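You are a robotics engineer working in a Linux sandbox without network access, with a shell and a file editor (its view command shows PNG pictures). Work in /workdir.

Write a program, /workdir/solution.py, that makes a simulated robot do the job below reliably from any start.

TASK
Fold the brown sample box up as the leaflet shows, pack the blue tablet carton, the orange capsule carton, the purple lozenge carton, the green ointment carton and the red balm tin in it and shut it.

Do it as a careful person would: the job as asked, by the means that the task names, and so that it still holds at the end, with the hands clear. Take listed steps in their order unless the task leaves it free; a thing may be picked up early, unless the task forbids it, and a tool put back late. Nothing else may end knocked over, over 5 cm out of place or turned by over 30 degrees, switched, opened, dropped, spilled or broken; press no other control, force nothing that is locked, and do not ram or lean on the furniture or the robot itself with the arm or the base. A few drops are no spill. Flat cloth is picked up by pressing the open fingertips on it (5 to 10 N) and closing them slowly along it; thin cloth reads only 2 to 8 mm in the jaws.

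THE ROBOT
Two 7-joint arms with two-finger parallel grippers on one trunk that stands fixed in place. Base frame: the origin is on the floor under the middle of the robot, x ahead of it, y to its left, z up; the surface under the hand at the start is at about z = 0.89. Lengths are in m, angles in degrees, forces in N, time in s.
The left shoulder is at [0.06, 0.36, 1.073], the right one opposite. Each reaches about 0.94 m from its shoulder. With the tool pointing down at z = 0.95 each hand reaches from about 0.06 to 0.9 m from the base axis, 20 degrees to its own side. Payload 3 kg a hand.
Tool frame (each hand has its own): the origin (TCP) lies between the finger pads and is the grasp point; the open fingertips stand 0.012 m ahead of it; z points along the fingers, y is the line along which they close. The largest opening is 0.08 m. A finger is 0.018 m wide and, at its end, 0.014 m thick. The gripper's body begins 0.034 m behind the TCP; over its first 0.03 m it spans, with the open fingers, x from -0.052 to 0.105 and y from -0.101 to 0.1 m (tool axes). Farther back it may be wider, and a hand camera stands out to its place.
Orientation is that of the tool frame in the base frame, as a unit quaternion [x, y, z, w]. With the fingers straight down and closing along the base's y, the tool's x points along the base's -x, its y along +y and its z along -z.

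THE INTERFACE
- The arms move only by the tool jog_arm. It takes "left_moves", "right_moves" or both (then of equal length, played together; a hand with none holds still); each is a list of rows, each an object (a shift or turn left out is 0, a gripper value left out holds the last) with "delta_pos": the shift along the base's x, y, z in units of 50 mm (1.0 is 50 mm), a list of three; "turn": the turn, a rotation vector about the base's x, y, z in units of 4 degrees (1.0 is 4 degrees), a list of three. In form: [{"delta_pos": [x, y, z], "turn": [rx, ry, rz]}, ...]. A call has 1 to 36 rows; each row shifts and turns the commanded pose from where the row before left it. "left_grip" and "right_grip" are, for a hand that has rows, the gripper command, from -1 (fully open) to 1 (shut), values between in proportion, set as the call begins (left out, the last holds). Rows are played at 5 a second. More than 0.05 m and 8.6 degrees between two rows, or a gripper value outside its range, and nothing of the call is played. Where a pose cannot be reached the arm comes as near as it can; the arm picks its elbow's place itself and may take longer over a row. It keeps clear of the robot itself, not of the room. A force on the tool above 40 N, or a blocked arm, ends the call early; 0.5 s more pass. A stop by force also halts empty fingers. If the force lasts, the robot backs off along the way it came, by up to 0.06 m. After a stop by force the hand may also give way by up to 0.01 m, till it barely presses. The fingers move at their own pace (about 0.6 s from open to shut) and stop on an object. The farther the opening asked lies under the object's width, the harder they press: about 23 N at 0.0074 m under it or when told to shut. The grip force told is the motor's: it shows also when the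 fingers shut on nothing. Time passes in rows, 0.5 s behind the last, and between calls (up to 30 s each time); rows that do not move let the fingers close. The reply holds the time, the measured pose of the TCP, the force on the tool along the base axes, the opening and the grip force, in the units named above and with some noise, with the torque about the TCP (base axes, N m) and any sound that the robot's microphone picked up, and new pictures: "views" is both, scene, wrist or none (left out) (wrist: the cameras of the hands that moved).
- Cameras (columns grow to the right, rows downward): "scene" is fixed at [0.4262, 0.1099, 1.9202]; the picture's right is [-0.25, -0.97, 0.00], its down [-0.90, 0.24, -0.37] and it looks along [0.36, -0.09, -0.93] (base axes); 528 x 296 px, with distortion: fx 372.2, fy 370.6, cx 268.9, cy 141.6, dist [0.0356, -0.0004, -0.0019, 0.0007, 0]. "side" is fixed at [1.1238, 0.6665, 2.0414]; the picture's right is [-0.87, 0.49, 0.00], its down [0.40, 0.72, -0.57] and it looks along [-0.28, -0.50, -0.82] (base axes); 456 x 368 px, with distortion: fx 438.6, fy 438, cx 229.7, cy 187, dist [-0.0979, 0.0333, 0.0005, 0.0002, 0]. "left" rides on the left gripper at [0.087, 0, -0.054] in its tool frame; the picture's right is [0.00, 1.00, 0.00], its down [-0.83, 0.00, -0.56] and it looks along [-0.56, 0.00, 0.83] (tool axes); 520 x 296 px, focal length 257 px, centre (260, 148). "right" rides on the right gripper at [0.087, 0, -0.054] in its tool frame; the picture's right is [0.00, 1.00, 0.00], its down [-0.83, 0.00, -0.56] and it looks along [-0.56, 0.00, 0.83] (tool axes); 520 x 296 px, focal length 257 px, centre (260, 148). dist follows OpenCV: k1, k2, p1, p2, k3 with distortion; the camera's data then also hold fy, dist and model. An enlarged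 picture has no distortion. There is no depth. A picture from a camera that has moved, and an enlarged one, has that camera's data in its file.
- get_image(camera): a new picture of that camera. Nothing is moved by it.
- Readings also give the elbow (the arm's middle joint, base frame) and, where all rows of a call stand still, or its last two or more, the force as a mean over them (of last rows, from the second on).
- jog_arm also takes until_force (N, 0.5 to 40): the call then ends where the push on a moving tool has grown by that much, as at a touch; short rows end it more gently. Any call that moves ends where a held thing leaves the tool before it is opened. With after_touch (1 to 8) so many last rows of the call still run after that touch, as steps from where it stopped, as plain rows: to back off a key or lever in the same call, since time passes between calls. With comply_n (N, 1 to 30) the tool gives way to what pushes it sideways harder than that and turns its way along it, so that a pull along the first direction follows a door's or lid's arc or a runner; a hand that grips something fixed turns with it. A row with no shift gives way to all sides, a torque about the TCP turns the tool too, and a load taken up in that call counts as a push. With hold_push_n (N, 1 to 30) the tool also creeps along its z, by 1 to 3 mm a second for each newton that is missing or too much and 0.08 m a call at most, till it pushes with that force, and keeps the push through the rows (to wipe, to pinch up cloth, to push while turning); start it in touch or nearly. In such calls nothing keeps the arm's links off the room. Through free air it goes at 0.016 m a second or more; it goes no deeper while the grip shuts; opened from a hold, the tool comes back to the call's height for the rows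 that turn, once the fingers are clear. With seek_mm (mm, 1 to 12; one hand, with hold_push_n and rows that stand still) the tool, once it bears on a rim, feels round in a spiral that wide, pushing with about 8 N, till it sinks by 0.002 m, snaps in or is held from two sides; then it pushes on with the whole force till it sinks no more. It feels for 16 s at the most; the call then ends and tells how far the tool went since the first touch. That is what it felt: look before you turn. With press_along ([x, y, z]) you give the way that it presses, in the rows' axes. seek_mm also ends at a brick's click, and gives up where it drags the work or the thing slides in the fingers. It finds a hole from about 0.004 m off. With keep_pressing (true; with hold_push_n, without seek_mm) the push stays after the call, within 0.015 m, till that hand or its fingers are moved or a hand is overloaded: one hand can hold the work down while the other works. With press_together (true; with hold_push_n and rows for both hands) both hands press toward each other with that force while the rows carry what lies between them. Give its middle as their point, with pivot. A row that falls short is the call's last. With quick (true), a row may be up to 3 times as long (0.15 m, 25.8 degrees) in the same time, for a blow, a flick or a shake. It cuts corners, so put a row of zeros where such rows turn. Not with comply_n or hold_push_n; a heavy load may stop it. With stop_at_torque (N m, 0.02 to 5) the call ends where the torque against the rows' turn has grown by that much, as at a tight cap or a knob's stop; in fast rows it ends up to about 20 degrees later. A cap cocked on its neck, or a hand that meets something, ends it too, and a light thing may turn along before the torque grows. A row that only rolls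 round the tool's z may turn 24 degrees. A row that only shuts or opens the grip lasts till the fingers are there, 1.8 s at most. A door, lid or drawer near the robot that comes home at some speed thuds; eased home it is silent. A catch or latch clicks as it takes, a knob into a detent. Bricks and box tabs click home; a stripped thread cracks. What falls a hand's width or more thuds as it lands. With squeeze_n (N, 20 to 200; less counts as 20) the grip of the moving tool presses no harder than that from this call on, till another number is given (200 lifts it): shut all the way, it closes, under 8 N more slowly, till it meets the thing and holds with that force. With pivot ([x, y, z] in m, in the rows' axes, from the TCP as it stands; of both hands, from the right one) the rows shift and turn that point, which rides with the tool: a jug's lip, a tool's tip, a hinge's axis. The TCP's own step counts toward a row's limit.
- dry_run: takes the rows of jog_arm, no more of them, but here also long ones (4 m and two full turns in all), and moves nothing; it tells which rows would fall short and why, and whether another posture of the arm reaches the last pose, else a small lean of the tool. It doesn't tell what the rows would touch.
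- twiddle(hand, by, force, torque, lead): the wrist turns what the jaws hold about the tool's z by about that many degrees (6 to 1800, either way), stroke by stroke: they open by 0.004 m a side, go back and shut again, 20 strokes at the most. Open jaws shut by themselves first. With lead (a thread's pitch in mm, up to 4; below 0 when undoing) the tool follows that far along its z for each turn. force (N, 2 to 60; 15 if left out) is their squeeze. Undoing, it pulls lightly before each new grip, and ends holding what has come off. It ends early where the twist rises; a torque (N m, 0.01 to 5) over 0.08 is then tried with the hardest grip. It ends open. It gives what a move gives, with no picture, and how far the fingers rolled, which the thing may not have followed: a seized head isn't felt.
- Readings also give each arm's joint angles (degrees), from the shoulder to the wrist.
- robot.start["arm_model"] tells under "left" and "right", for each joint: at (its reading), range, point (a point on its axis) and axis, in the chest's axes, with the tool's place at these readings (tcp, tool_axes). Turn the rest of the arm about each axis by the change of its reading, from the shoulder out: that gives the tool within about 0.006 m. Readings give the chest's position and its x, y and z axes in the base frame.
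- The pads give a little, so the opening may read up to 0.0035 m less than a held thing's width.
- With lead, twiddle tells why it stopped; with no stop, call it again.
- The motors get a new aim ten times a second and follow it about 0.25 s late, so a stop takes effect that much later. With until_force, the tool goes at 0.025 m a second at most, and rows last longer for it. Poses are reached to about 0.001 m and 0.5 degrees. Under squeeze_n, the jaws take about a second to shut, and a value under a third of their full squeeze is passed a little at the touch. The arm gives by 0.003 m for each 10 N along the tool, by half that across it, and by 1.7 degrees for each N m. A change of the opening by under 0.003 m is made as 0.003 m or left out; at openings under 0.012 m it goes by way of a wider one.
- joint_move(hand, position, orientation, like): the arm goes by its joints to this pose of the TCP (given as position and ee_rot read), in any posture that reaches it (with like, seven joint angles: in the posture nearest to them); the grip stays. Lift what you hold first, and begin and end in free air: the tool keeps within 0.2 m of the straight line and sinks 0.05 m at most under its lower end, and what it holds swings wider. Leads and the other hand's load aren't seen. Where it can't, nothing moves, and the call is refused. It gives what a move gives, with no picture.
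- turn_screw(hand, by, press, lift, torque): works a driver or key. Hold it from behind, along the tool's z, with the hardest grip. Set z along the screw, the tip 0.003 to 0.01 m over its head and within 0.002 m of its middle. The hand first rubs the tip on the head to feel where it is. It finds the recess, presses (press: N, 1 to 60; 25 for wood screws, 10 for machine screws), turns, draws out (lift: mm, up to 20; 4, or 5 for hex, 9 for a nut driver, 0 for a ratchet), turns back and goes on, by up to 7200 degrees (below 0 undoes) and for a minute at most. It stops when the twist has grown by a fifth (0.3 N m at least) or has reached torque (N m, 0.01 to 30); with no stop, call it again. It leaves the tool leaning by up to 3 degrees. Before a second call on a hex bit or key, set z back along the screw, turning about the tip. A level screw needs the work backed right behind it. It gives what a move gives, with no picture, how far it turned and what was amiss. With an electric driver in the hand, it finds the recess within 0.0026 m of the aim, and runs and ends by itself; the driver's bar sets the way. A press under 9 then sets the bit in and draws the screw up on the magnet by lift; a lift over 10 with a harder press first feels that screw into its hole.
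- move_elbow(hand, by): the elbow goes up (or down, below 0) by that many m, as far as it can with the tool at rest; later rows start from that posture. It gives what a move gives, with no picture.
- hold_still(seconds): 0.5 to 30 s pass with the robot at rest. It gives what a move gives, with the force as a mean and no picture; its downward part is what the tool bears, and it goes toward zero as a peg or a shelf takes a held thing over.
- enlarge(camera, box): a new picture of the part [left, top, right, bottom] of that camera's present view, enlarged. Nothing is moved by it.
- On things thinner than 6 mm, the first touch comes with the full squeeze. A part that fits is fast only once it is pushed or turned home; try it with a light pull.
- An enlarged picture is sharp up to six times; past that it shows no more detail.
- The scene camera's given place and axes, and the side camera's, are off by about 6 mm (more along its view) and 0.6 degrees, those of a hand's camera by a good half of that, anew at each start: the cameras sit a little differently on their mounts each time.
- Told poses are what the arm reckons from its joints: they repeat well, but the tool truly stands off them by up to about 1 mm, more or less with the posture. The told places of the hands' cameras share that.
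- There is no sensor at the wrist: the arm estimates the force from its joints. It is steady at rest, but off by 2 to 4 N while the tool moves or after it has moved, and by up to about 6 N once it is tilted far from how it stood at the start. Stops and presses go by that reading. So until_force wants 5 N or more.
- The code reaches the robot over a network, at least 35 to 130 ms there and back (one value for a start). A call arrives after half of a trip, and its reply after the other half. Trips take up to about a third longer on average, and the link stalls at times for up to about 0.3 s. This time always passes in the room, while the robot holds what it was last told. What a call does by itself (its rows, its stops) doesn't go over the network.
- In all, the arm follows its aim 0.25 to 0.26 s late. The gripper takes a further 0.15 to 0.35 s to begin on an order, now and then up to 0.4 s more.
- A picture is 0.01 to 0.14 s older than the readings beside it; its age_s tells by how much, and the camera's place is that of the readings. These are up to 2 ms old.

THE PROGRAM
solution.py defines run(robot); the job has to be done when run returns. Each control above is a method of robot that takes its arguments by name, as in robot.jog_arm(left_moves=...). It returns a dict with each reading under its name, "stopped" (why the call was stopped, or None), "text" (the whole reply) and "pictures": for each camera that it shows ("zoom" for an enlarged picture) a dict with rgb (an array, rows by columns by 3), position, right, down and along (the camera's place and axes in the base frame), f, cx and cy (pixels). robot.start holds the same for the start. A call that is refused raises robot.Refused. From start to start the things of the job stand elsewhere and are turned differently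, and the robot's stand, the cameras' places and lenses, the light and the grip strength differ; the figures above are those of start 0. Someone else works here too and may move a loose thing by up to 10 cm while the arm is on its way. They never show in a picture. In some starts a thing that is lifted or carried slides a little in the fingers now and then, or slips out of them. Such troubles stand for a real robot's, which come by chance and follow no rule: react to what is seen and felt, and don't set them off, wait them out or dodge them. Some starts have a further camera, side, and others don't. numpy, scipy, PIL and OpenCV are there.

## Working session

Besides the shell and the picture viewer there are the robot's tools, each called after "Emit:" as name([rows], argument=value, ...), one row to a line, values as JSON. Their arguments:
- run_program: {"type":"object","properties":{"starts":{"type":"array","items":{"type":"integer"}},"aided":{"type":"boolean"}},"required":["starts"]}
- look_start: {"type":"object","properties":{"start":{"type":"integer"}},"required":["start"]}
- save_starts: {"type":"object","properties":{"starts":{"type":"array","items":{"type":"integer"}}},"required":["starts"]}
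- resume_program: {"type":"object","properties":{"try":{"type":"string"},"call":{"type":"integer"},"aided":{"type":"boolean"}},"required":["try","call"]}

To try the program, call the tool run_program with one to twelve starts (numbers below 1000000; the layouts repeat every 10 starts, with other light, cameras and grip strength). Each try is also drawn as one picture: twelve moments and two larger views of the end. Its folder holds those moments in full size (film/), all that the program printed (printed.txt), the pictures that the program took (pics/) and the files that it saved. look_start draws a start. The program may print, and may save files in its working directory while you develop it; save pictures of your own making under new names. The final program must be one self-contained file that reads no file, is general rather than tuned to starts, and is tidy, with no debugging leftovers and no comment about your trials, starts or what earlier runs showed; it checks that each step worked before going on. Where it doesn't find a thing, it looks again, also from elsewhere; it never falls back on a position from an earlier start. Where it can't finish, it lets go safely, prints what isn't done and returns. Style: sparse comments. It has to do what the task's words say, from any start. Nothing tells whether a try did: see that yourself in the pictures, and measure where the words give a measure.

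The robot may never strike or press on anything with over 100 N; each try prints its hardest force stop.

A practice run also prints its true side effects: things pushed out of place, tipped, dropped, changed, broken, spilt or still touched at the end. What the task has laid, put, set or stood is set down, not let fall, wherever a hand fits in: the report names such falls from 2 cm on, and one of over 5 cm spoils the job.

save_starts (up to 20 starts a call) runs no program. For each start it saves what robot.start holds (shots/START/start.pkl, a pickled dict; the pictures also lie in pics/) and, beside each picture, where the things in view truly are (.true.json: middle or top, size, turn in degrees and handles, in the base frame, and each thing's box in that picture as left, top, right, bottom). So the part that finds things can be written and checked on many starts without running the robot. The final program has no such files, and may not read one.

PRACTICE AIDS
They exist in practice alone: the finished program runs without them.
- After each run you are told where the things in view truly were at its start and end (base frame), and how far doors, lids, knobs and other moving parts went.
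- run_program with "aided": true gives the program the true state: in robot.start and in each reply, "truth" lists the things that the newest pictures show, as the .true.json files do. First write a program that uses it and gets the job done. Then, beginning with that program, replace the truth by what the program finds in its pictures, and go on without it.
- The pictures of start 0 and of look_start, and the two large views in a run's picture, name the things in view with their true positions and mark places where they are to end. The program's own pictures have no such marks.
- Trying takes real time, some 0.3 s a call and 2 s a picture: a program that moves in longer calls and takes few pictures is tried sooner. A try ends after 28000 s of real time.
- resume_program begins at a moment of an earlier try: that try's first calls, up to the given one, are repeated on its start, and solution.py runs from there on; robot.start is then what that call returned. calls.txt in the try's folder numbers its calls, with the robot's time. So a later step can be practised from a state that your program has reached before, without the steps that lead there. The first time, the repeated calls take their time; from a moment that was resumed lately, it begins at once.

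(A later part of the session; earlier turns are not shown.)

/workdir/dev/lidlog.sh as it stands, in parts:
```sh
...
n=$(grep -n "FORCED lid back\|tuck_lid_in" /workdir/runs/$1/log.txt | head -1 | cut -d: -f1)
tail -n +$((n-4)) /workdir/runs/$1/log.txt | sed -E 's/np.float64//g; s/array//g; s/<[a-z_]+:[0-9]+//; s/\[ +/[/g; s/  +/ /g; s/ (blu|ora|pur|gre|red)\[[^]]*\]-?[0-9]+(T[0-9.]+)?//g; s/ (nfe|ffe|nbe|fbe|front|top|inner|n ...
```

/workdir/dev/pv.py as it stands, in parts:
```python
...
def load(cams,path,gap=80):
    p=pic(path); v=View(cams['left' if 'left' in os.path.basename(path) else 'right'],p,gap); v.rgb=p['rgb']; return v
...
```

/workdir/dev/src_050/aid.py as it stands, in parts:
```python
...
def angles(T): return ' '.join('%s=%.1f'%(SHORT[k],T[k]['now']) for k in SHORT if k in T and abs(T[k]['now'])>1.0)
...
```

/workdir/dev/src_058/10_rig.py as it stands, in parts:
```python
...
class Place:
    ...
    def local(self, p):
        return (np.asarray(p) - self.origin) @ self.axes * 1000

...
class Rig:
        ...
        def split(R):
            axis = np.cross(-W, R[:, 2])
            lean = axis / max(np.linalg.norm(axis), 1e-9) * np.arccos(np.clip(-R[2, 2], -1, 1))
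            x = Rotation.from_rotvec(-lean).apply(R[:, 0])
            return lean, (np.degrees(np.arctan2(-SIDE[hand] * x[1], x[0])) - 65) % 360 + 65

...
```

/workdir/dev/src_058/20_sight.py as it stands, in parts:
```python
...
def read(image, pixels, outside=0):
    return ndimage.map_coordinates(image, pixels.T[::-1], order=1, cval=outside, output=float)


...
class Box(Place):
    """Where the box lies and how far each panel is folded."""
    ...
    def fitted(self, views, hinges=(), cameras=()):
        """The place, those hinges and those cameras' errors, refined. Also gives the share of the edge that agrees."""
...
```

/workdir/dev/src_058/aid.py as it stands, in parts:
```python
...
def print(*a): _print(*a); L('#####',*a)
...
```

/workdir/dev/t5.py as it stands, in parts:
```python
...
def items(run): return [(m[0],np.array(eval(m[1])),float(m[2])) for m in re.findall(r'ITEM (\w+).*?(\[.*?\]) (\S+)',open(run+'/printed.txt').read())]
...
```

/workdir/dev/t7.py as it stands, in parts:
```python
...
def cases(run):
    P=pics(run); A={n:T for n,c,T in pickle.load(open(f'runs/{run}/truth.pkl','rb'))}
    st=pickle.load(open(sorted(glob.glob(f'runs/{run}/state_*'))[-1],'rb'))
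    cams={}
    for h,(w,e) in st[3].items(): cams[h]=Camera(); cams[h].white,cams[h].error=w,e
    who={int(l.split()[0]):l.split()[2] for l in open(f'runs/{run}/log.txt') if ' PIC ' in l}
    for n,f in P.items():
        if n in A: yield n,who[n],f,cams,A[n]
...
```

```bash
cd /workdir; sed -E 's/np.float64//g; s/ (nfe|ffe|nbe|fbe|front|top|inner|ns|fs)=-?[0-9]+//g' runs/061_start83/log.txt | grep "  T \|####\|LOOK\|!\|look.*PIC right" | cut -c1-150
```

```text
557 t=0 look:774<close_lid:1296 PIC right lid=10 flap=52 nw=92 fw=91 BOX [1. 0.] 0 blu[-63  32  12]-90 ora[-17  32  12]-91 pur[46 48 12]179 gre[-28 -3
LOOK [0.6194 0.0419] -0.4 true at (array([ 1.6, -1.9]), (0.4)) back=40 lid=16 flap=54 nw=96 fw=89
   T 75 box [ 1.6 -1.9  1. ] tilt 0 back=64.0 lid=12.2 flap=52.5 piv [93. 44.] R [ 3. -1. 21.] L [ 1.  2. -2.]
   T 84 box [ 1.6 -1.9  1. ] tilt 0 back=71.6 lid=14.4 flap=52.5.3 piv [87. 46.] R [ 4. -1. 21.] L [1. 3. 0.]
   T 93 box [ 1.6 -1.9  1. ] tilt 0 back=79.6 lid=15.6.8 piv [81. 48.] R [ 3. -1. 21.] L [ 0.  4. -1.]
   T 102 box [ 1.6 -1.9  1. ] tilt 0 back=86.7 lid=16.1.3 piv [75. 48.] R [ 3. -1. 20.] L [ 2.  3. -0.]
   T 111 box [ 1.6 -1.9  1. ] tilt 0 back=90.5 lid=18.7.0 piv [72. 48.] R [ 3. -1. 21.] L [ 2.  6. -0.]
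   T 120 box [ 1.6 -1.9  1. ] tilt 0 back=90.5 lid=27.5.0 piv [72. 48.] R [ 3. -1. 20.] L [ 2.  3. -0.]
   T 126 box [ 1.6 -1.9  2. ] tilt 0 back=90.6 lid=33.5.1 piv [72. 50.] R [ 3. -1. 21.] L [ 3.  4. -2.]
   T 132 box [ 1.6 -1.9  1. ] tilt 0 back=90.5 lid=39.5 flap=52.5.1 piv [72. 48.] R [ 3. -1. 20.] L [2. 2. 0.]
   T 141 box [ 1.6 -1.9  1. ] tilt 0 back=90.6 lid=48.9 flap=52.5.1 piv [72. 48.] R [ 3. -1. 20.] L [ 2.  4. -0.]
   T 150 box [ 1.6 -1.9  1. ] tilt 0 back=90.5 lid=57.7 flap=52.5.1 piv [72. 48.] R [ 3. -1. 20.] L [2. 1. 1.]
##### Trying again: FORCED abort of the lid
582 t=0 look:774<shut_lid:1303 PIC right lid=31 flap=52 nw=92 fw=91 BOX [ 1.6 -1.9] 0 blu[-63  30  12]-90 ora[-17  30  12]-91 pur[46 46 12]179 gre[-27
LOOK [0.62   0.0421] -0.4 true at (array([ 1. , -2.1]), (0.4)) back=48 lid=33 flap=53 nw=95 fw=90
600 t=0 look:774<close_lid:1296 PIC right lid=31 flap=52 nw=92 fw=91 BOX [1. 0.] 0 blu[-62  32  12]-90 ora[-17  32  12]-91 pur[46 48 12]179 gre[-28 -3
LOOK [0.62   0.0447] -0.3 true at (array([ 1. , -4.7]), (0.3)) back=62 lid=18 flap=53 nw=101 fw=96
   T 75 box [ 1.  -4.7  1. ] tilt 0 lid=31.1 flap=52.4 piv [100.  37.] R [ 1.  2. 16.] L [ 3.  2. -3.]
   T 84 box [ 1.  -4.7  1. ] tilt 0 back=56.4 lid=34.2 flap=52.4 piv [95. 41.] R [ 1.  2. 16.] L [ 3.  3. -1.]
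   T 93 box [ 1.  -4.7  1. ] tilt 0 back=63.5 lid=38.3.6 piv [90. 44.] R [ 1.  1. 16.] L [ 2.  2. -2.]
   T 102 box [ 1.  -4.7  1. ] tilt 0 back=70.1 lid=39.4.1 piv [85. 46.] R [ 1.  2. 16.] L [ 1.  3. -2.]
   T 111 box [ 1.  -4.7  1. ] tilt 0 back=74.1 lid=42.2.4 piv [82. 47.] R [ 1.  2. 16.] L [2. 3. 0.]
   T 120 box [ 1.  -4.7  1. ] tilt 0 back=77.7 lid=45.1.7 piv [79. 47.] R [ 1.  2. 15.] L [2. 2. 0.]
   T 126 box [ 1.  -4.7  1. ] tilt 0 back=81.7 lid=45.7.0 piv [76. 48.] R [ 1.  2. 16.] L [ 1.  3. -1.]
   T 132 box [ 1.  -4.7  1. ] tilt 0 back=84.7 lid=46.5 flap=52.4.2 piv [73. 48.] R [ 1.  2. 16.] L [3. 3. 0.]
   T 141 box [ 1.  -4.7  1. ] tilt 0 back=90.0 lid=48.8 flap=52.4.6 piv [69. 48.] R [ 1.  2. 16.] L [3. 2. 0.]
   T 150 box [ 1.  -4.7  1. ] tilt 0 back=90.5 lid=57.0 flap=52.4.0 piv [69. 48.] R [ 1.  2. 16.] L [1. 5. 0.]
##### Trying again: FORCED lid with flap outside
632 t=0 look:774<shut_lid:1303 PIC right lid=52 flap=43 nw=92 BOX [ 1.  -8.7] 0 blu[-62  25  12]-90 ora[-17  24  12]-90 pur[46 41 12]179 gre[-28 -41  
LOOK [0.6205 0.0374] -0.4 true at (array([ 0.5, -1.4]), (0.4)) back=49 lid=55 flap=88 nw=93 fw=89
##### Trying again: the box is not where it was
641 t=0 look:774<shut_lid:1303 PIC right lid=52 flap=43 nw=92 fw=91 BOX [ 0.5 -1.4] 0 blu[-63  32  12]-90 ora[-18  32  12]-90 pur[45 48 12]179 gre[-28
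LOOK [0.6203 0.0374] -0.3 true at (array([ 0.7, -1.4]), (0.3)) back=50 lid=55 flap=88 nw=94 fw=89
##### Trying again: the box is not where it was
650 t=0 look:774<shut_lid:1303 PIC right lid=52 flap=43 nw=92 fw=91 BOX [ 0.7 -1.4] 0 blu[-62  32  12]-90 ora[-17  32  12]-90 pur[45 48 12]179 gre[-28
LOOK [0.62   0.0379] -0.4 true at (array([ 1. , -1.9]), (0.4)) back=50 lid=55 flap=88 nw=95 fw=89
```

```bash
cd /workdir; cat dev/t10.py | head -50; nproc
```

```text
exec(open("/workdir/dev/t9.py").read().rsplit("if __name__",1)[0])
new=Sample.centred
def old(self, view, place):
        length, width, height = self.size
        along = np.arange(-length / 2 - 14, length / 2 + 14.1, 0.5)
        steps = 0
        for v in (-0.45, -0.16, -0.04, 0.45):
            pixels = view.project(place.point([(u, v * width, self.level + height) for u in along]))
            colours = np.array([read(channel, pixels, np.nan) for channel in cv2.split(view.image)])
            steps = steps + np.linalg.norm(ndimage.gaussian_filter1d(np.log(colours + 0.1), 1.6, order=1), axis=0) ** 0.7
        both = steps[:57] * steps[-57:]
        shift = 0 if np.isnan(both[18:39]).any() else np.nanargmax(both) / 2 - 14
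        return Place(*place.point(shift * U)[:2], place.yaw)
for run in sys.argv[1:]:
    for n,who,f,cams,T in cases(run):
        if not who.startswith(('hover','find','look')): continue
        v=None; box=boxat(run,n) if n>6 else None
        if not box: continue
        for it in samples():
            t=T.get(it.name)
            if not t or t['tilt'] or it.round: continue
            c=np.array(t['centre']); inb=box.holds(Place(c[0],c[1],0))
            if who.startswith('look') and not (inb and 'right' in f and n%5==0): continue
            if not who.startswith('look') and it.hand not in f: continue
            v=v or load(cams,f,it.size[1]+16 if who.startswith('hover') else 80); px=v.project(c[None])[0]
            if not(60<px[0]<980 and 40<px[1]<440) or (who.startswith('hover') and (abs(px[0]-520)>50 or inb)): continue
            it.level=round((c[2]-TABLE)*1000-it.size[2]/2); o=[]
            for fn,vv in ((old,v),(new,v.past(box))):
                Sample.centred=fn
                R=sorted([r for r in it.sightings(vv) if not inb or box.holds(r[1])],key=lambda r:-r[0]-0.15*(np.linalg.norm(r[1].local(c)[:2])<8)*inb)
                o.append((R[0][0],*R[0][1].local(c)[:2]) if R else (0,0,0))
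            print(run[-2:],n,who[:4],it.colour[:3],' | '.join('%.2f %5.1f %5.1f'%x for x in o),'DIFF' if abs(np.subtract(*o))[1:].max()>1 or abs(o[0][0]-o[1][0])>0.1 else '',flush=True)
2
```

```bash
cd /workdir; cat dev/t9.py | head -40
```

```text
exec(open('/workdir/dev/t7.py').read().split("if __name__")[0])
import os
def boxat(run,n):
    f=[f for f in sorted(glob.glob(f'runs/{run}/state_*')) if int(f[-8:-4])<=n][-1]
    st=pickle.load(open(f,'rb')); a=dict(st[2])
    if a['front']>70: a.update(front=90,top=90,inner=90)
    return Box(*st[1],a)
def inbox_cases(run):
    for n,who,f,cams,T in cases(run):
        if not who.startswith('hover') or 'brown sample box' not in T: continue
        box=boxat(run,n)
        if not box.walled(): continue
        v=None
        for it in samples():
            t=T.get(it.name)
            if not t or t['tilt'] or it.round or it.hand not in f: continue
            c=np.array(t['centre'])
            if not box.holds(Place(c[0],c[1],0)) or c[2]>0.906: continue
            v=v or load(cams,f,it.size[1]+16); px=v.project(c[None])[0]
            if abs(px[0]-520)>50 or not 120<px[1]<400: continue
            it.level=3
            yield n,f,v,box,it,c
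if __name__=='__main__':
  for run in sys.argv[1:]:
    for n,f,v,box,it,c in inbox_cases(run):
        o=[]
        for vv in (v,v.past(box)) if hasattr(v,'past') else (v,):
            R=sorted(it.sightings(vv),key=lambda r:-r[0])
            o.append('%.2f %5.1f %5.1f'%(R[0][0],*R[0][1].local(c)[:2]) if R else 'none')
        print(run[-2:],n,it.colour[:3],box.local(c)[:2].round(),' | '.join(o),flush=True)
```

```bash
cd /workdir; cat dev/t7.py | head -40
```

```text
exec(open('/workdir/dev/pv.py').read())
sys.path.insert(0,'dev'); from pn import pics
def cases(run):
    P=pics(run); A={n:T for n,c,T in pickle.load(open(f'runs/{run}/truth.pkl','rb'))}
    st=pickle.load(open(sorted(glob.glob(f'runs/{run}/state_*'))[-1],'rb'))
    cams={}
    for h,(w,e) in st[3].items(): cams[h]=Camera(); cams[h].white,cams[h].error=w,e
    who={int(l.split()[0]):l.split()[2] for l in open(f'runs/{run}/log.txt') if ' PIC ' in l}
    for n,f in P.items():
        if n in A: yield n,who[n],f,cams,A[n]
if __name__=='__main__':
  for run in sys.argv[2:]:
    for n,who,f,cams,T in cases(run):
        if who.startswith('confirm') or who.startswith('calib') or 'calib' in who: continue
        v=None
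        for it in samples():
            t=T.get(it.name)
            if not t or it.colour not in sys.argv[1] or t['tilt']: continue
            c=np.array(t['centre']); inbox=np.linalg.norm(c[:2]-T['brown sample box']['centre'][:2])<0.1 if 'brown sample box' in T else False
            if who.startswith('look') and not (inbox and 'right' in f): continue
            v=v or load(cams,f); px=v.project(c[None])[0]
            if not(60<px[0]<980 and 40<px[1]<440) or (who.startswith('hover') and abs(px[0]-520)>150): continue
            it.level=round((c[2]-TABLE)*1000-it.size[2]/2)
            R=sorted(it.sightings(v),key=lambda r:-r[0])
            print(run[-2:],n,who[:5],it.colour,'IN' if inbox else '',' '.join('%.2f%s'%(s,p.local(c)[:2].round(1)) for s,p in R[:4]))
```

```bash
cd /workdir; cat dev/pv.py; cat > dev/t11.py <<'E'
exec(open('/workdir/dev/t7.py').read().split("if __name__")[0])
_SH={'left side':'near side','right side':'far side','left front ear':'near front ear','right front ear':'far front ear','left back ear':'near back ear','right back ear':'far back ear','front wall':'front','wall top':'top','inner wall':'inner','back wall':'back','lid':'lid','lid flap':'flap','left lid wing':'near wing','right lid wing':'far wing'}
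LOCK={'front':90,'top':90,'inner':90,'near side':90,'far side':90,'near front ear':90,'far front ear':90}
for run in sys.argv[1:]:
    C={n:(who,f,cams,T) for n,who,f,cams,T in cases(run)}
    sts=[pickle.load(open(f,'rb')) for f in sorted(glob.glob(f'runs/{run}/state_*'))]
    for k,(prev,st) in enumerate(zip(sts,sts[1:])):
        n=st[0]
        if st[2]['near wing']<80 or st[2]['back']<25 or n not in C or n-1 not in C: continue
        if 'pack' in C[n][0] and k%3: continue
        T={**C[n-1][3],**C[n][3]}
        if 'brown sample box' not in T: continue
        b=T['brown sample box']; views=[load(C[m][2],C[m][1]) for m in (n-1,n)]
        tot=T['back wall']['now'] if 'back wall' in T else -1
        o=[]
        for mode in (0,1,2):
            ang={**st[2],**(LOCK if mode else {})}
            if mode==2: ang.update({'near wing':92,'far wing':92,'near back ear':87,'far back ear':87})
            box=Box(b['centre'][0]+0.002,b['centre'][1]-0.002,b['yaw'],ang)
            free=[x for x,a in ang.items() if a>0 and not(mode and x in LOCK)]
            if mode==2: free=['back','lid','flap']
            box,ag=box.fitted(views,free)
            o.append('%5.1f %5.1f %4.1f b%3.0f l%3.0f f%3.0f %.2f'%(*box.local(b['centre'])[:2],b['yaw']-box.yaw,box.angles['back'],box.angles['lid'],box.angles['flap'],ag))
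        print(run[-2:],n,' | '.join(o),'T b%.0f l%.0f f%.0f'%(tot,T.get('lid',{'now':-1})['now'],T.get('lid flap',{'now':-1})['now']),flush=True)
E
(timeout 500 python3 dev/t11.py 054_start70 054_start71 054_start74 054_start76 > /tmp/a.txt &  timeout 500 python3 dev/t11.py 054_start77 054_start78 054_start79 054_start75 > /tmp/b.txt; wait); cat /tmp/a.txt /tmp/b.txt
```

```text
import sys,glob,json,pickle,time,os
os.chdir('/workdir')
exec(''.join(open(f).read() for f in sorted(glob.glob('src/[1-4]*.py'))))
np.set_printoptions(suppress=True,precision=2,linewidth=200)
def pic(path):
    c=json.load(open(path[:-4]+'.json')); c['rgb']=cv2.imread(path)[:,:,::-1].copy(); return c
def load(cams,path,gap=80):
    p=pic(path); v=View(cams['left' if 'left' in os.path.basename(path) else 'right'],p,gap); v.rgb=p['rgb']; return v
def overlay(view,corners,faces,colour='brown'):
    im=cv2.resize(view.rgb,None,fx=2,fy=2)[:,:,::-1].copy()
    for m,c in((view.mask(colour),(255,255,0)),(draw(faces,view.project(corners),view.valid.shape),(0,0,255))):
        cv2.drawContours(im,cv2.findContours(m,cv2.RETR_LIST,cv2.CHAIN_APPROX_NONE)[0],-1,c,1)
    return im
def sheet(ims,cols,scale=1,out='view/s.png'):
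    ims=list(ims)+[ims[0]*0]*(-len(ims)%cols)
    cv2.imwrite(out,cv2.resize(np.vstack([np.hstack(ims[i:i+cols]) for i in range(0,len(ims),cols)]),None,fx=scale,fy=scale,interpolation=cv2.INTER_AREA))
TRUE=dict(zip(range(10),[(0.694,-0.0354,11.8),(0.668,0.0109,13.3),(0.689,-0.0203,11.5),(0.645,-0.0076,-18.6),(0.7141,-0.0261,10.5),(0.671,-0.0216,11.5),(0.6781,0.0043,17.8),(0.67,-0.0394,-13.3),(0.654,-0.016,1.4),(0.676,0.0048,7.1)]))
def err(b,t): return np.array([(b.origin[0]-t[0])*1000,(b.origin[1]-t[1])*1000,b.yaw-t[2]])
70 357   0.9   0.1  0.0 b 39 l  5 f 57 0.97 |   0.7  -0.0 -0.0 b 39 l  6 f 55 0.97 |   0.8  -0.0  0.0 b 38 l  8 f 55 0.94 T b-1 l8 f53
70 368   0.9  -0.1  0.1 b 40 l  5 f 57 0.97 |   0.4   0.0  0.0 b 39 l  6 f 55 0.97 |   0.7   0.1  0.0 b 38 l  8 f 55 0.95 T b-1 l8 f53
70 466   1.4   0.2  0.3 b 39 l  6 f 55 0.97 |   0.5  -0.1  0.1 b 39 l  6 f 54 0.97 |   0.8  -0.3  0.1 b 38 l  8 f 54 0.94 T b-1 l8 f53
70 562   0.4   0.2  0.0 b 37 l  4 f 54 0.96 |  -0.1  -0.3 -0.1 b 36 l  6 f 55 0.96 |  -0.1  -0.1 -0.1 b 35 l  8 f 55 0.95 T b-1 l7 f53
70 622   0.4  -0.6 -0.0 b 35 l  5 f 54 0.98 |  -0.3  -0.6 -0.2 b 34 l  5 f 54 0.98 |  -0.1  -0.7 -0.1 b 34 l  6 f 54 0.97 T b-1 l6 f53
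70 715   1.4  -2.1  0.3 b 38 l 15 f 49 0.96 |   0.4  -2.1  0.0 b 37 l 17 f 50 0.95 |   0.4  -1.8  0.0 b 37 l 17 f 49 0.98 T b-1 l8 f52
70 752   0.1  -0.3  0.2 b 87 l 92 f 88 0.99 |   0.1  -0.2  0.2 b 87 l 92 f 88 0.99 |   0.2  -0.2  0.2 b 87 l 92 f 88 0.98 T b-1 l93 f87
71 402  -0.1   0.1 -0.7 b 35 l 10 f 54 0.97 |  -0.3   0.2 -0.7 b 34 l 10 f 54 0.97 |  -0.2   0.1 -0.7 b 34 l 10 f 54 0.96 T b-1 l8 f54
71 444   0.1  -0.3 -0.7 b 36 l  8 f 54 0.96 |  -0.4  -0.3 -0.8 b 36 l  8 f 54 0.95 |  -0.4  -0.3 -0.8 b 34 l 10 f 54 0.95 T b-1 l8 f54
71 537  -0.2   0.2 -0.7 b 35 l  9 f 54 0.97 |  -0.4   0.1 -0.7 b 35 l  9 f 54 0.95 |  -0.4   0.1 -0.7 b 34 l 10 f 54 0.95 T b-1 l8 f54
71 625   0.0  -0.0  0.2 b 34 l  9 f 53 0.96 |  -0.4  -0.3  0.1 b 34 l  9 f 54 0.95 |  -0.4   0.0  0.0 b 34 l  9 f 54 0.95 T b-1 l8 f54
71 680  -1.0   0.3 -0.3 b 34 l  8 f 53 0.97 |  -0.8  -0.1 -0.3 b 34 l  8 f 54 0.97 |  -0.9   0.1 -0.3 b 33 l  9 f 53 0.97 T b-1 l8 f54
71 699  -0.2  -0.1 -0.5 b 41 l 15 f 53 0.98 |  -0.6   0.1 -0.6 b 41 l 15 f 52 0.97 |  -0.7   0.0 -0.6 b 41 l 15 f 53 0.96 T b-1 l9 f54
71 736  -0.6  -0.4 -0.2 b 50 l 43 f 88 0.99 |  -0.7  -0.2 -0.2 b 49 l 44 f 88 0.99 |  -0.7   0.4 -0.2 b 47 l 44 f 88 0.98 T b-1 l-1 f38
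71 746  -1.0  -1.0 -0.3 b 49 l 41 f 88 0.99 |  -1.2  -0.9 -0.4 b 49 l 41 f 88 0.99 |  -1.1  -0.8 -0.3 b 48 l 41 f 88 0.99 T b-1 l40 f38
71 784  -1.3   0.2 -0.4 b 88 l 92 f 88 0.99 |  -1.0   0.0 -0.4 b 88 l 92 f 88 0.99 |  -1.1  -0.1 -0.5 b 89 l 92 f 88 0.99 T b-1 l93 f87
74 399   0.2   0.8  0.1 b 38 l  7 f 55 0.98 |   0.7   0.4  0.3 b 36 l 10 f 54 0.96 |   0.5   0.5  0.2 b 37 l  9 f 54 0.97 T b-1 l8 f55
74 457   0.2   1.3  0.2 b 37 l  8 f 57 0.99 |   0.4   1.1  0.2 b 36 l  9 f 56 0.96 |   0.5   0.7  0.2 b 38 l  7 f 56 0.99 T b-1 l8 f55
74 552   0.5   0.7  0.2 b 37 l  7 f 59 0.98 |   0.6   0.2  0.1 b 37 l  7 f 56 0.98 |   0.7   0.3  0.3 b 38 l  7 f 57 0.98 T b-1 l8 f55
74 635  -0.1   0.7 -0.0 b 36 l  8 f 57 1.00 |   0.3   0.6  0.1 b 35 l  8 f 57 0.97 |   0.4   0.5  0.1 b 36 l  7 f 57 0.97 T b-1 l8 f55
74 665   0.5   0.1 -0.5 b 39 l 16 f 57 0.96 |   0.6  -0.0 -0.4 b 39 l 16 f 57 0.97 |   0.5  -0.4 -0.5 b 40 l 15 f 56 0.95 T b-1 l8 f55
74 702   0.5   0.5 -0.3 b 87 l 93 f 64 0.98 |   0.9   0.8 -0.3 b 87 l 92 f 65 0.98 |   0.9   0.8 -0.3 b 87 l 92 f 65 0.98 T b-1 l92 f87
76 378   0.4  -1.1  0.1 b 36 l  9 f 53 0.95 |  -0.1  -1.0  0.1 b 36 l 10 f 53 0.95 |   0.3  -1.3  0.0 b 35 l 10 f 53 0.95 T b-1 l8 f54
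76 476   0.4  -0.2  0.1 b 36 l  9 f 53 0.94 |   0.0  -0.4  0.1 b 36 l  8 f 53 0.94 |   0.1  -0.5 -0.0 b 36 l  9 f 53 0.94 T b-1 l8 f54
76 554   1.0  -0.8  0.4 b 37 l  7 f 52 0.96 |   1.1  -0.9  0.5 b 36 l  8 f 52 0.95 |   1.0  -0.8  0.4 b 36 l  8 f 52 0.96 T b-1 l8 f54
76 636   0.7  -2.2  0.3 b 47 l  6 f 52 0.96 |   0.3  -1.9  0.3 b 48 l  4 f 54 0.97 |   0.3  -1.7  0.1 b 47 l  6 f 55 0.96 T b-1 l8 f53
76 673   0.3  -1.1 -0.4 b 49 l 47 f 88 0.98 |   0.3  -1.0 -0.3 b 49 l 48 f 88 0.98 |   0.5  -1.1 -0.4 b 49 l 48 f 88 0.99 T b-1 l-1 f21
76 683   1.1  -1.8  0.1 b 50 l 45 f 88 0.99 |   0.8  -1.2 -0.0 b 49 l 46 f 88 0.99 |   0.8  -1.1 -0.1 b 49 l 46 f 88 0.99 T b-1 l45 f21
76 720   0.4  -1.2  0.4 b 50 l 55 f 88 0.99 |   0.3  -1.0  0.3 b 50 l 55 f 88 0.99 |   0.4  -1.3  0.2 b 51 l 56 f 88 0.97 T b-1 l54 f-5
76 758   0.7  -1.8  0.5 b 52 l 56 f 88 1.00 |   1.1  -0.9  0.6 b 48 l 59 f 88 0.93 |   0.7  -1.8  0.4 b 50 l 59 f 88 0.86 T b-1 l55 f1
76 768   0.6  -2.0 -0.0 b 51 l 55 f 88 1.00 |   1.1  -0.9  0.4 b 49 l 56 f 88 0.92 |   1.0  -1.4  0.2 b 50 l 56 f 88 0.91 T b-1 l55 f1
76 805   1.4  -1.2  0.6 b 51 l 56 f 88 0.99 |   1.8  -0.9  0.6 b 48 l 58 f 88 0.92 |   1.9  -1.1  0.6 b 52 l 55 f 88 0.90 T b-1 l55 f-5
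77 354   1.0   0.4  0.3 b 37 l 10 f 54 0.94 |   1.1   0.4  0.3 b 36 l 10 f 54 0.95 |   1.3  -0.1  0.3 b 36 l 10 f 54 0.94 T b-1 l8 f54
77 370   0.8   0.1  0.2 b 38 l  8 f 55 0.91 |   1.1  -0.1  0.2 b 36 l 10 f 53 0.90 |   1.1  -0.1  0.2 b 36 l 11 f 53 0.90 T b-1 l8 f54
77 483   0.2  -0.1 -0.0 b 39 l  7 f 54 0.95 |   0.7  -0.0  0.1 b 38 l  8 f 53 0.95 |   0.7   0.1  0.0 b 37 l  8 f 54 0.94 T b-1 l8 f54
77 569   0.6   0.7  0.2 b 38 l  8 f 55 0.95 |   0.9   0.8  0.2 b 37 l  9 f 53 0.95 |   0.9   0.6  0.2 b 36 l 10 f 55 0.95 T b-1 l8 f54
77 629   0.4   0.1  0.3 b 34 l  7 f 54 0.98 |   0.3  -0.0  0.2 b 34 l  7 f 53 0.96 |   0.3   0.3  0.1 b 34 l  7 f 54 0.99 T b-1 l6 f54
77 706   0.4   0.4 -0.2 b 33 l  6 f 54 0.97 |   0.2   0.4 -0.2 b 33 l  7 f 53 0.98 |   0.3   0.6 -0.3 b 32 l  8 f 54 0.97 T b-1 l6 f54
77 737   1.4   0.7  0.1 b 33 l  7 f 54 0.97 |   1.4   0.3  0.1 b 32 l  8 f 54 0.96 |   1.5   0.3  0.1 b 32 l  9 f 54 0.96 T b-1 l6 f54
77 747   1.1   0.7  0.0 b 33 l  7 f 53 0.97 |   1.3   0.2 -0.0 b 32 l  8 f 54 0.96 |   1.2   0.2 -0.0 b 32 l  8 f 54 0.96 T b-1 l6 f54
77 767   1.2  -0.5  0.2 b 38 l 17 f 48 0.98 |   1.6  -0.7  0.2 b 38 l 17 f 48 0.96 |   1.8  -0.7  0.3 b 39 l 16 f 48 0.96 T b-1 l8 f54
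77 784   1.0  -0.2  0.1 b 50 l 32 f 48 0.99 |   1.2   0.2  0.2 b 48 l 33 f 47 0.99 |   1.3   0.2  0.3 b 48 l 32 f 47 0.99 T b-1 l32 f54
77 821   0.5   0.4  0.1 b 88 l 92 f 88 0.99 |   0.9   0.5  0.1 b 88 l 92 f 88 0.99 |   0.9   0.5  0.1 b 88 l 92 f 88 0.99 T b-1 l92 f87
78 355   0.2  -0.4 -0.2 b 36 l  9 f 58 0.95 |   0.1  -1.0 -0.2 b 35 l 11 f 56 0.95 |   0.2  -1.1 -0.2 b 36 l 10 f 57 0.95 T b-1 l8 f55
78 384   0.2  -0.3 -0.1 b 36 l  9 f 56 0.97 |   0.2  -0.8 -0.0 b 35 l 11 f 56 0.97 |   0.2  -0.6 -0.1 b 35 l 11 f 54 0.98 T b-1 l8 f55
78 458  -0.3  -0.9 -0.3 b 36 l  9 f 56 0.95 |  -0.1  -0.9 -0.3 b 35 l 10 f 56 0.93 |  -0.1  -1.2 -0.4 b 35 l 11 f 56 0.92 T b-1 l8 f55
78 570  -0.3   0.8 -0.5 b 36 l  8 f 56 0.98 |  -0.2   0.1 -0.5 b 35 l  9 f 56 0.97 |  -0.3   0.1 -0.5 b 35 l 10 f 56 0.97 T b-1 l8 f55
78 636  -0.2   0.8 -0.2 b 34 l  8 f 56 0.97 |  -0.9   0.6 -0.2 b 34 l  9 f 56 0.96 |  -0.8   0.7 -0.4 b 34 l  8 f 56 0.97 T b-1 l8 f55
78 665   0.8  -1.1  0.1 b 44 l 11 f 58 0.96 |  -0.2  -1.2  0.0 b 44 l 11 f 57 0.96 |  -0.3  -1.0 -0.0 b 43 l 12 f 57 0.96 T b-1 l8 f55
78 682   0.6  -0.9 -0.1 b 44 l 12 f 56 0.98 |   0.2  -0.8 -0.1 b 43 l 12 f 55 0.97 |   0.3  -0.8 -0.0 b 43 l 12 f 56 0.97 T b-1 l10 f55
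78 692   0.7  -1.0  0.3 b 41 l 15 f 56 0.96 |   0.2  -1.0  0.2 b 41 l 15 f 57 0.95 |   0.2  -0.8  0.2 b 41 l 15 f 58 0.95 T b-1 l10 f55
78 729   0.7  -0.5  0.2 b 48 l 43 f 88 0.98 |   0.3  -0.5  0.2 b 48 l 44 f 88 0.98 |   0.2  -0.4  0.3 b 48 l 43 f 88 0.97 T b-1 l-1 f43
78 739  -0.4  -0.5  0.2 b 49 l 40 f 88 0.99 |  -0.4  -0.3  0.1 b 49 l 39 f 88 0.98 |  -0.4  -0.4  0.2 b 49 l 40 f 88 0.97 T b-1 l39 f43
78 776  -0.2   0.4  0.4 b 88 l 91 f 66 0.99 |  -0.1   0.5  0.4 b 88 l 90 f 67 0.98 |  -0.1   0.4  0.4 b 88 l 90 f 67 0.98 T b-1 l93 f87
79 362   0.9  -1.4  0.1 b 38 l  7 f 54 0.94 |   0.9  -1.7  0.1 b 38 l  7 f 54 0.94 |   0.7  -1.2 -0.1 b 38 l  7 f 54 0.94 T b-1 l8 f53
79 391   1.1  -1.4  0.1 b 38 l  7 f 54 0.96 |   0.9  -1.9  0.1 b 37 l  9 f 54 0.95 |   1.1  -1.7  0.0 b 36 l 10 f 53 0.93 T b-1 l8 f53
79 473   1.0  -1.5  0.1 b 37 l  9 f 54 0.97 |   1.1  -1.7  0.1 b 36 l 11 f 54 0.93 |   1.2  -1.7  0.0 b 36 l 10 f 54 0.94 T b-1 l8 f53
79 550  -0.0  -0.3  0.6 b 33 l  7 f 52 0.95 |  -0.2  -0.7  0.4 b 33 l  8 f 52 0.98 |  -0.1  -0.8  0.4 b 32 l  9 f 52 0.98 T b-1 l7 f53
79 606   1.1  -2.0  0.5 b 41 l 14 f 47 0.97 |   1.1  -1.9  0.6 b 41 l 14 f 47 0.97 |   1.3  -1.7  0.5 b 41 l 14 f 47 0.97 T b-1 l8 f53
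79 643   1.0  -1.6  0.3 b 52 l 45 f 88 1.00 |   0.9  -1.5  0.3 b 51 l 46 f 88 1.00 |   1.0  -1.5  0.3 b 52 l 44 f 88 1.00 T b-1 l-1 f17
79 653   0.7  -2.0 -0.1 b 50 l 45 f 88 0.99 |   0.8  -2.0 -0.1 b 50 l 46 f 88 0.99 |   0.7  -1.5 -0.1 b 49 l 46 f 88 1.00 T b-1 l45 f17
79 690   0.8  -1.8  0.4 b 52 l 54 f 88 1.00 |   0.7  -1.1  0.3 b 51 l 55 f 88 0.99 |   0.7  -1.1  0.3 b 51 l 55 f 88 0.99 T b-1 l54 f-5
79 728   0.8  -1.9 -0.1 b 52 l 57 f 88 0.99 |   0.5  -1.6 -0.2 b 51 l 57 f 88 1.00 |   0.6  -2.0 -0.1 b 52 l 57 f 88 0.99 T b-1 l56 f-5
79 765   0.8  -1.0  0.3 b 52 l 56 f 88 1.00 |   0.9  -0.9  0.2 b 51 l 57 f 88 1.00 |   0.7  -1.0  0.2 b 52 l 57 f 88 1.00 T b-1 l56 f-5
75 356   0.2   0.0 -0.1 b 40 l  7 f 57 0.90 |  -0.2  -0.3 -0.1 b 39 l  9 f 57 0.90 |  -0.1  -0.3 -0.3 b 39 l  8 f 56 0.89 T b-1 l6 f55
75 372   0.8   0.4  0.0 b 40 l  6 f 58 0.87 |  -0.0   0.1 -0.2 b 41 l  6 f 57 0.87 |   0.0   0.5 -0.3 b 40 l  6 f 57 0.88 T b-1 l6 f55
75 458   0.4   0.3 -0.0 b 40 l  6 f 57 0.92 |   0.1   0.3 -0.1 b 39 l  7 f 57 0.92 |   0.2   0.4 -0.1 b 39 l  8 f 57 0.91 T b-1 l6 f55
75 565   0.1   1.3 -0.3 b 39 l  5 f 55 0.92 |  -0.2   1.1 -0.4 b 40 l  5 f 54 0.93 |   0.0   0.9 -0.5 b 40 l  5 f 55 0.92 T b-1 l5 f55
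75 605   0.4  -0.4  0.5 b 43 l  8 f 53 0.92 |   0.2  -0.5  0.4 b 43 l  8 f 52 0.91 |   0.2  -0.4  0.5 b 42 l  9 f 54 0.93 T b-1 l6 f55
75 622   1.1   0.5  0.5 b 45 l 15 f 52 0.96 |   0.5   0.4  0.3 b 45 l 16 f 52 0.98 |   0.5   0.7  0.4 b 44 l 16 f 52 0.97 T b-1 l15 f53
75 632   0.4  -0.6  0.1 b 44 l 15 f 53 0.94 |   0.2  -0.2  0.1 b 43 l 16 f 50 0.97 |   0.1  -0.3 -0.0 b 43 l 16 f 50 0.96 T b-1 l14 f53
75 669  -0.7   1.1  0.3 b 88 l 92 f 88 0.98 |  -0.4   1.0  0.2 b 88 l 92 f 88 0.97 |  -0.3   1.0  0.3 b 88 l 92 f 88 0.97 T b-1 l93 f87
```

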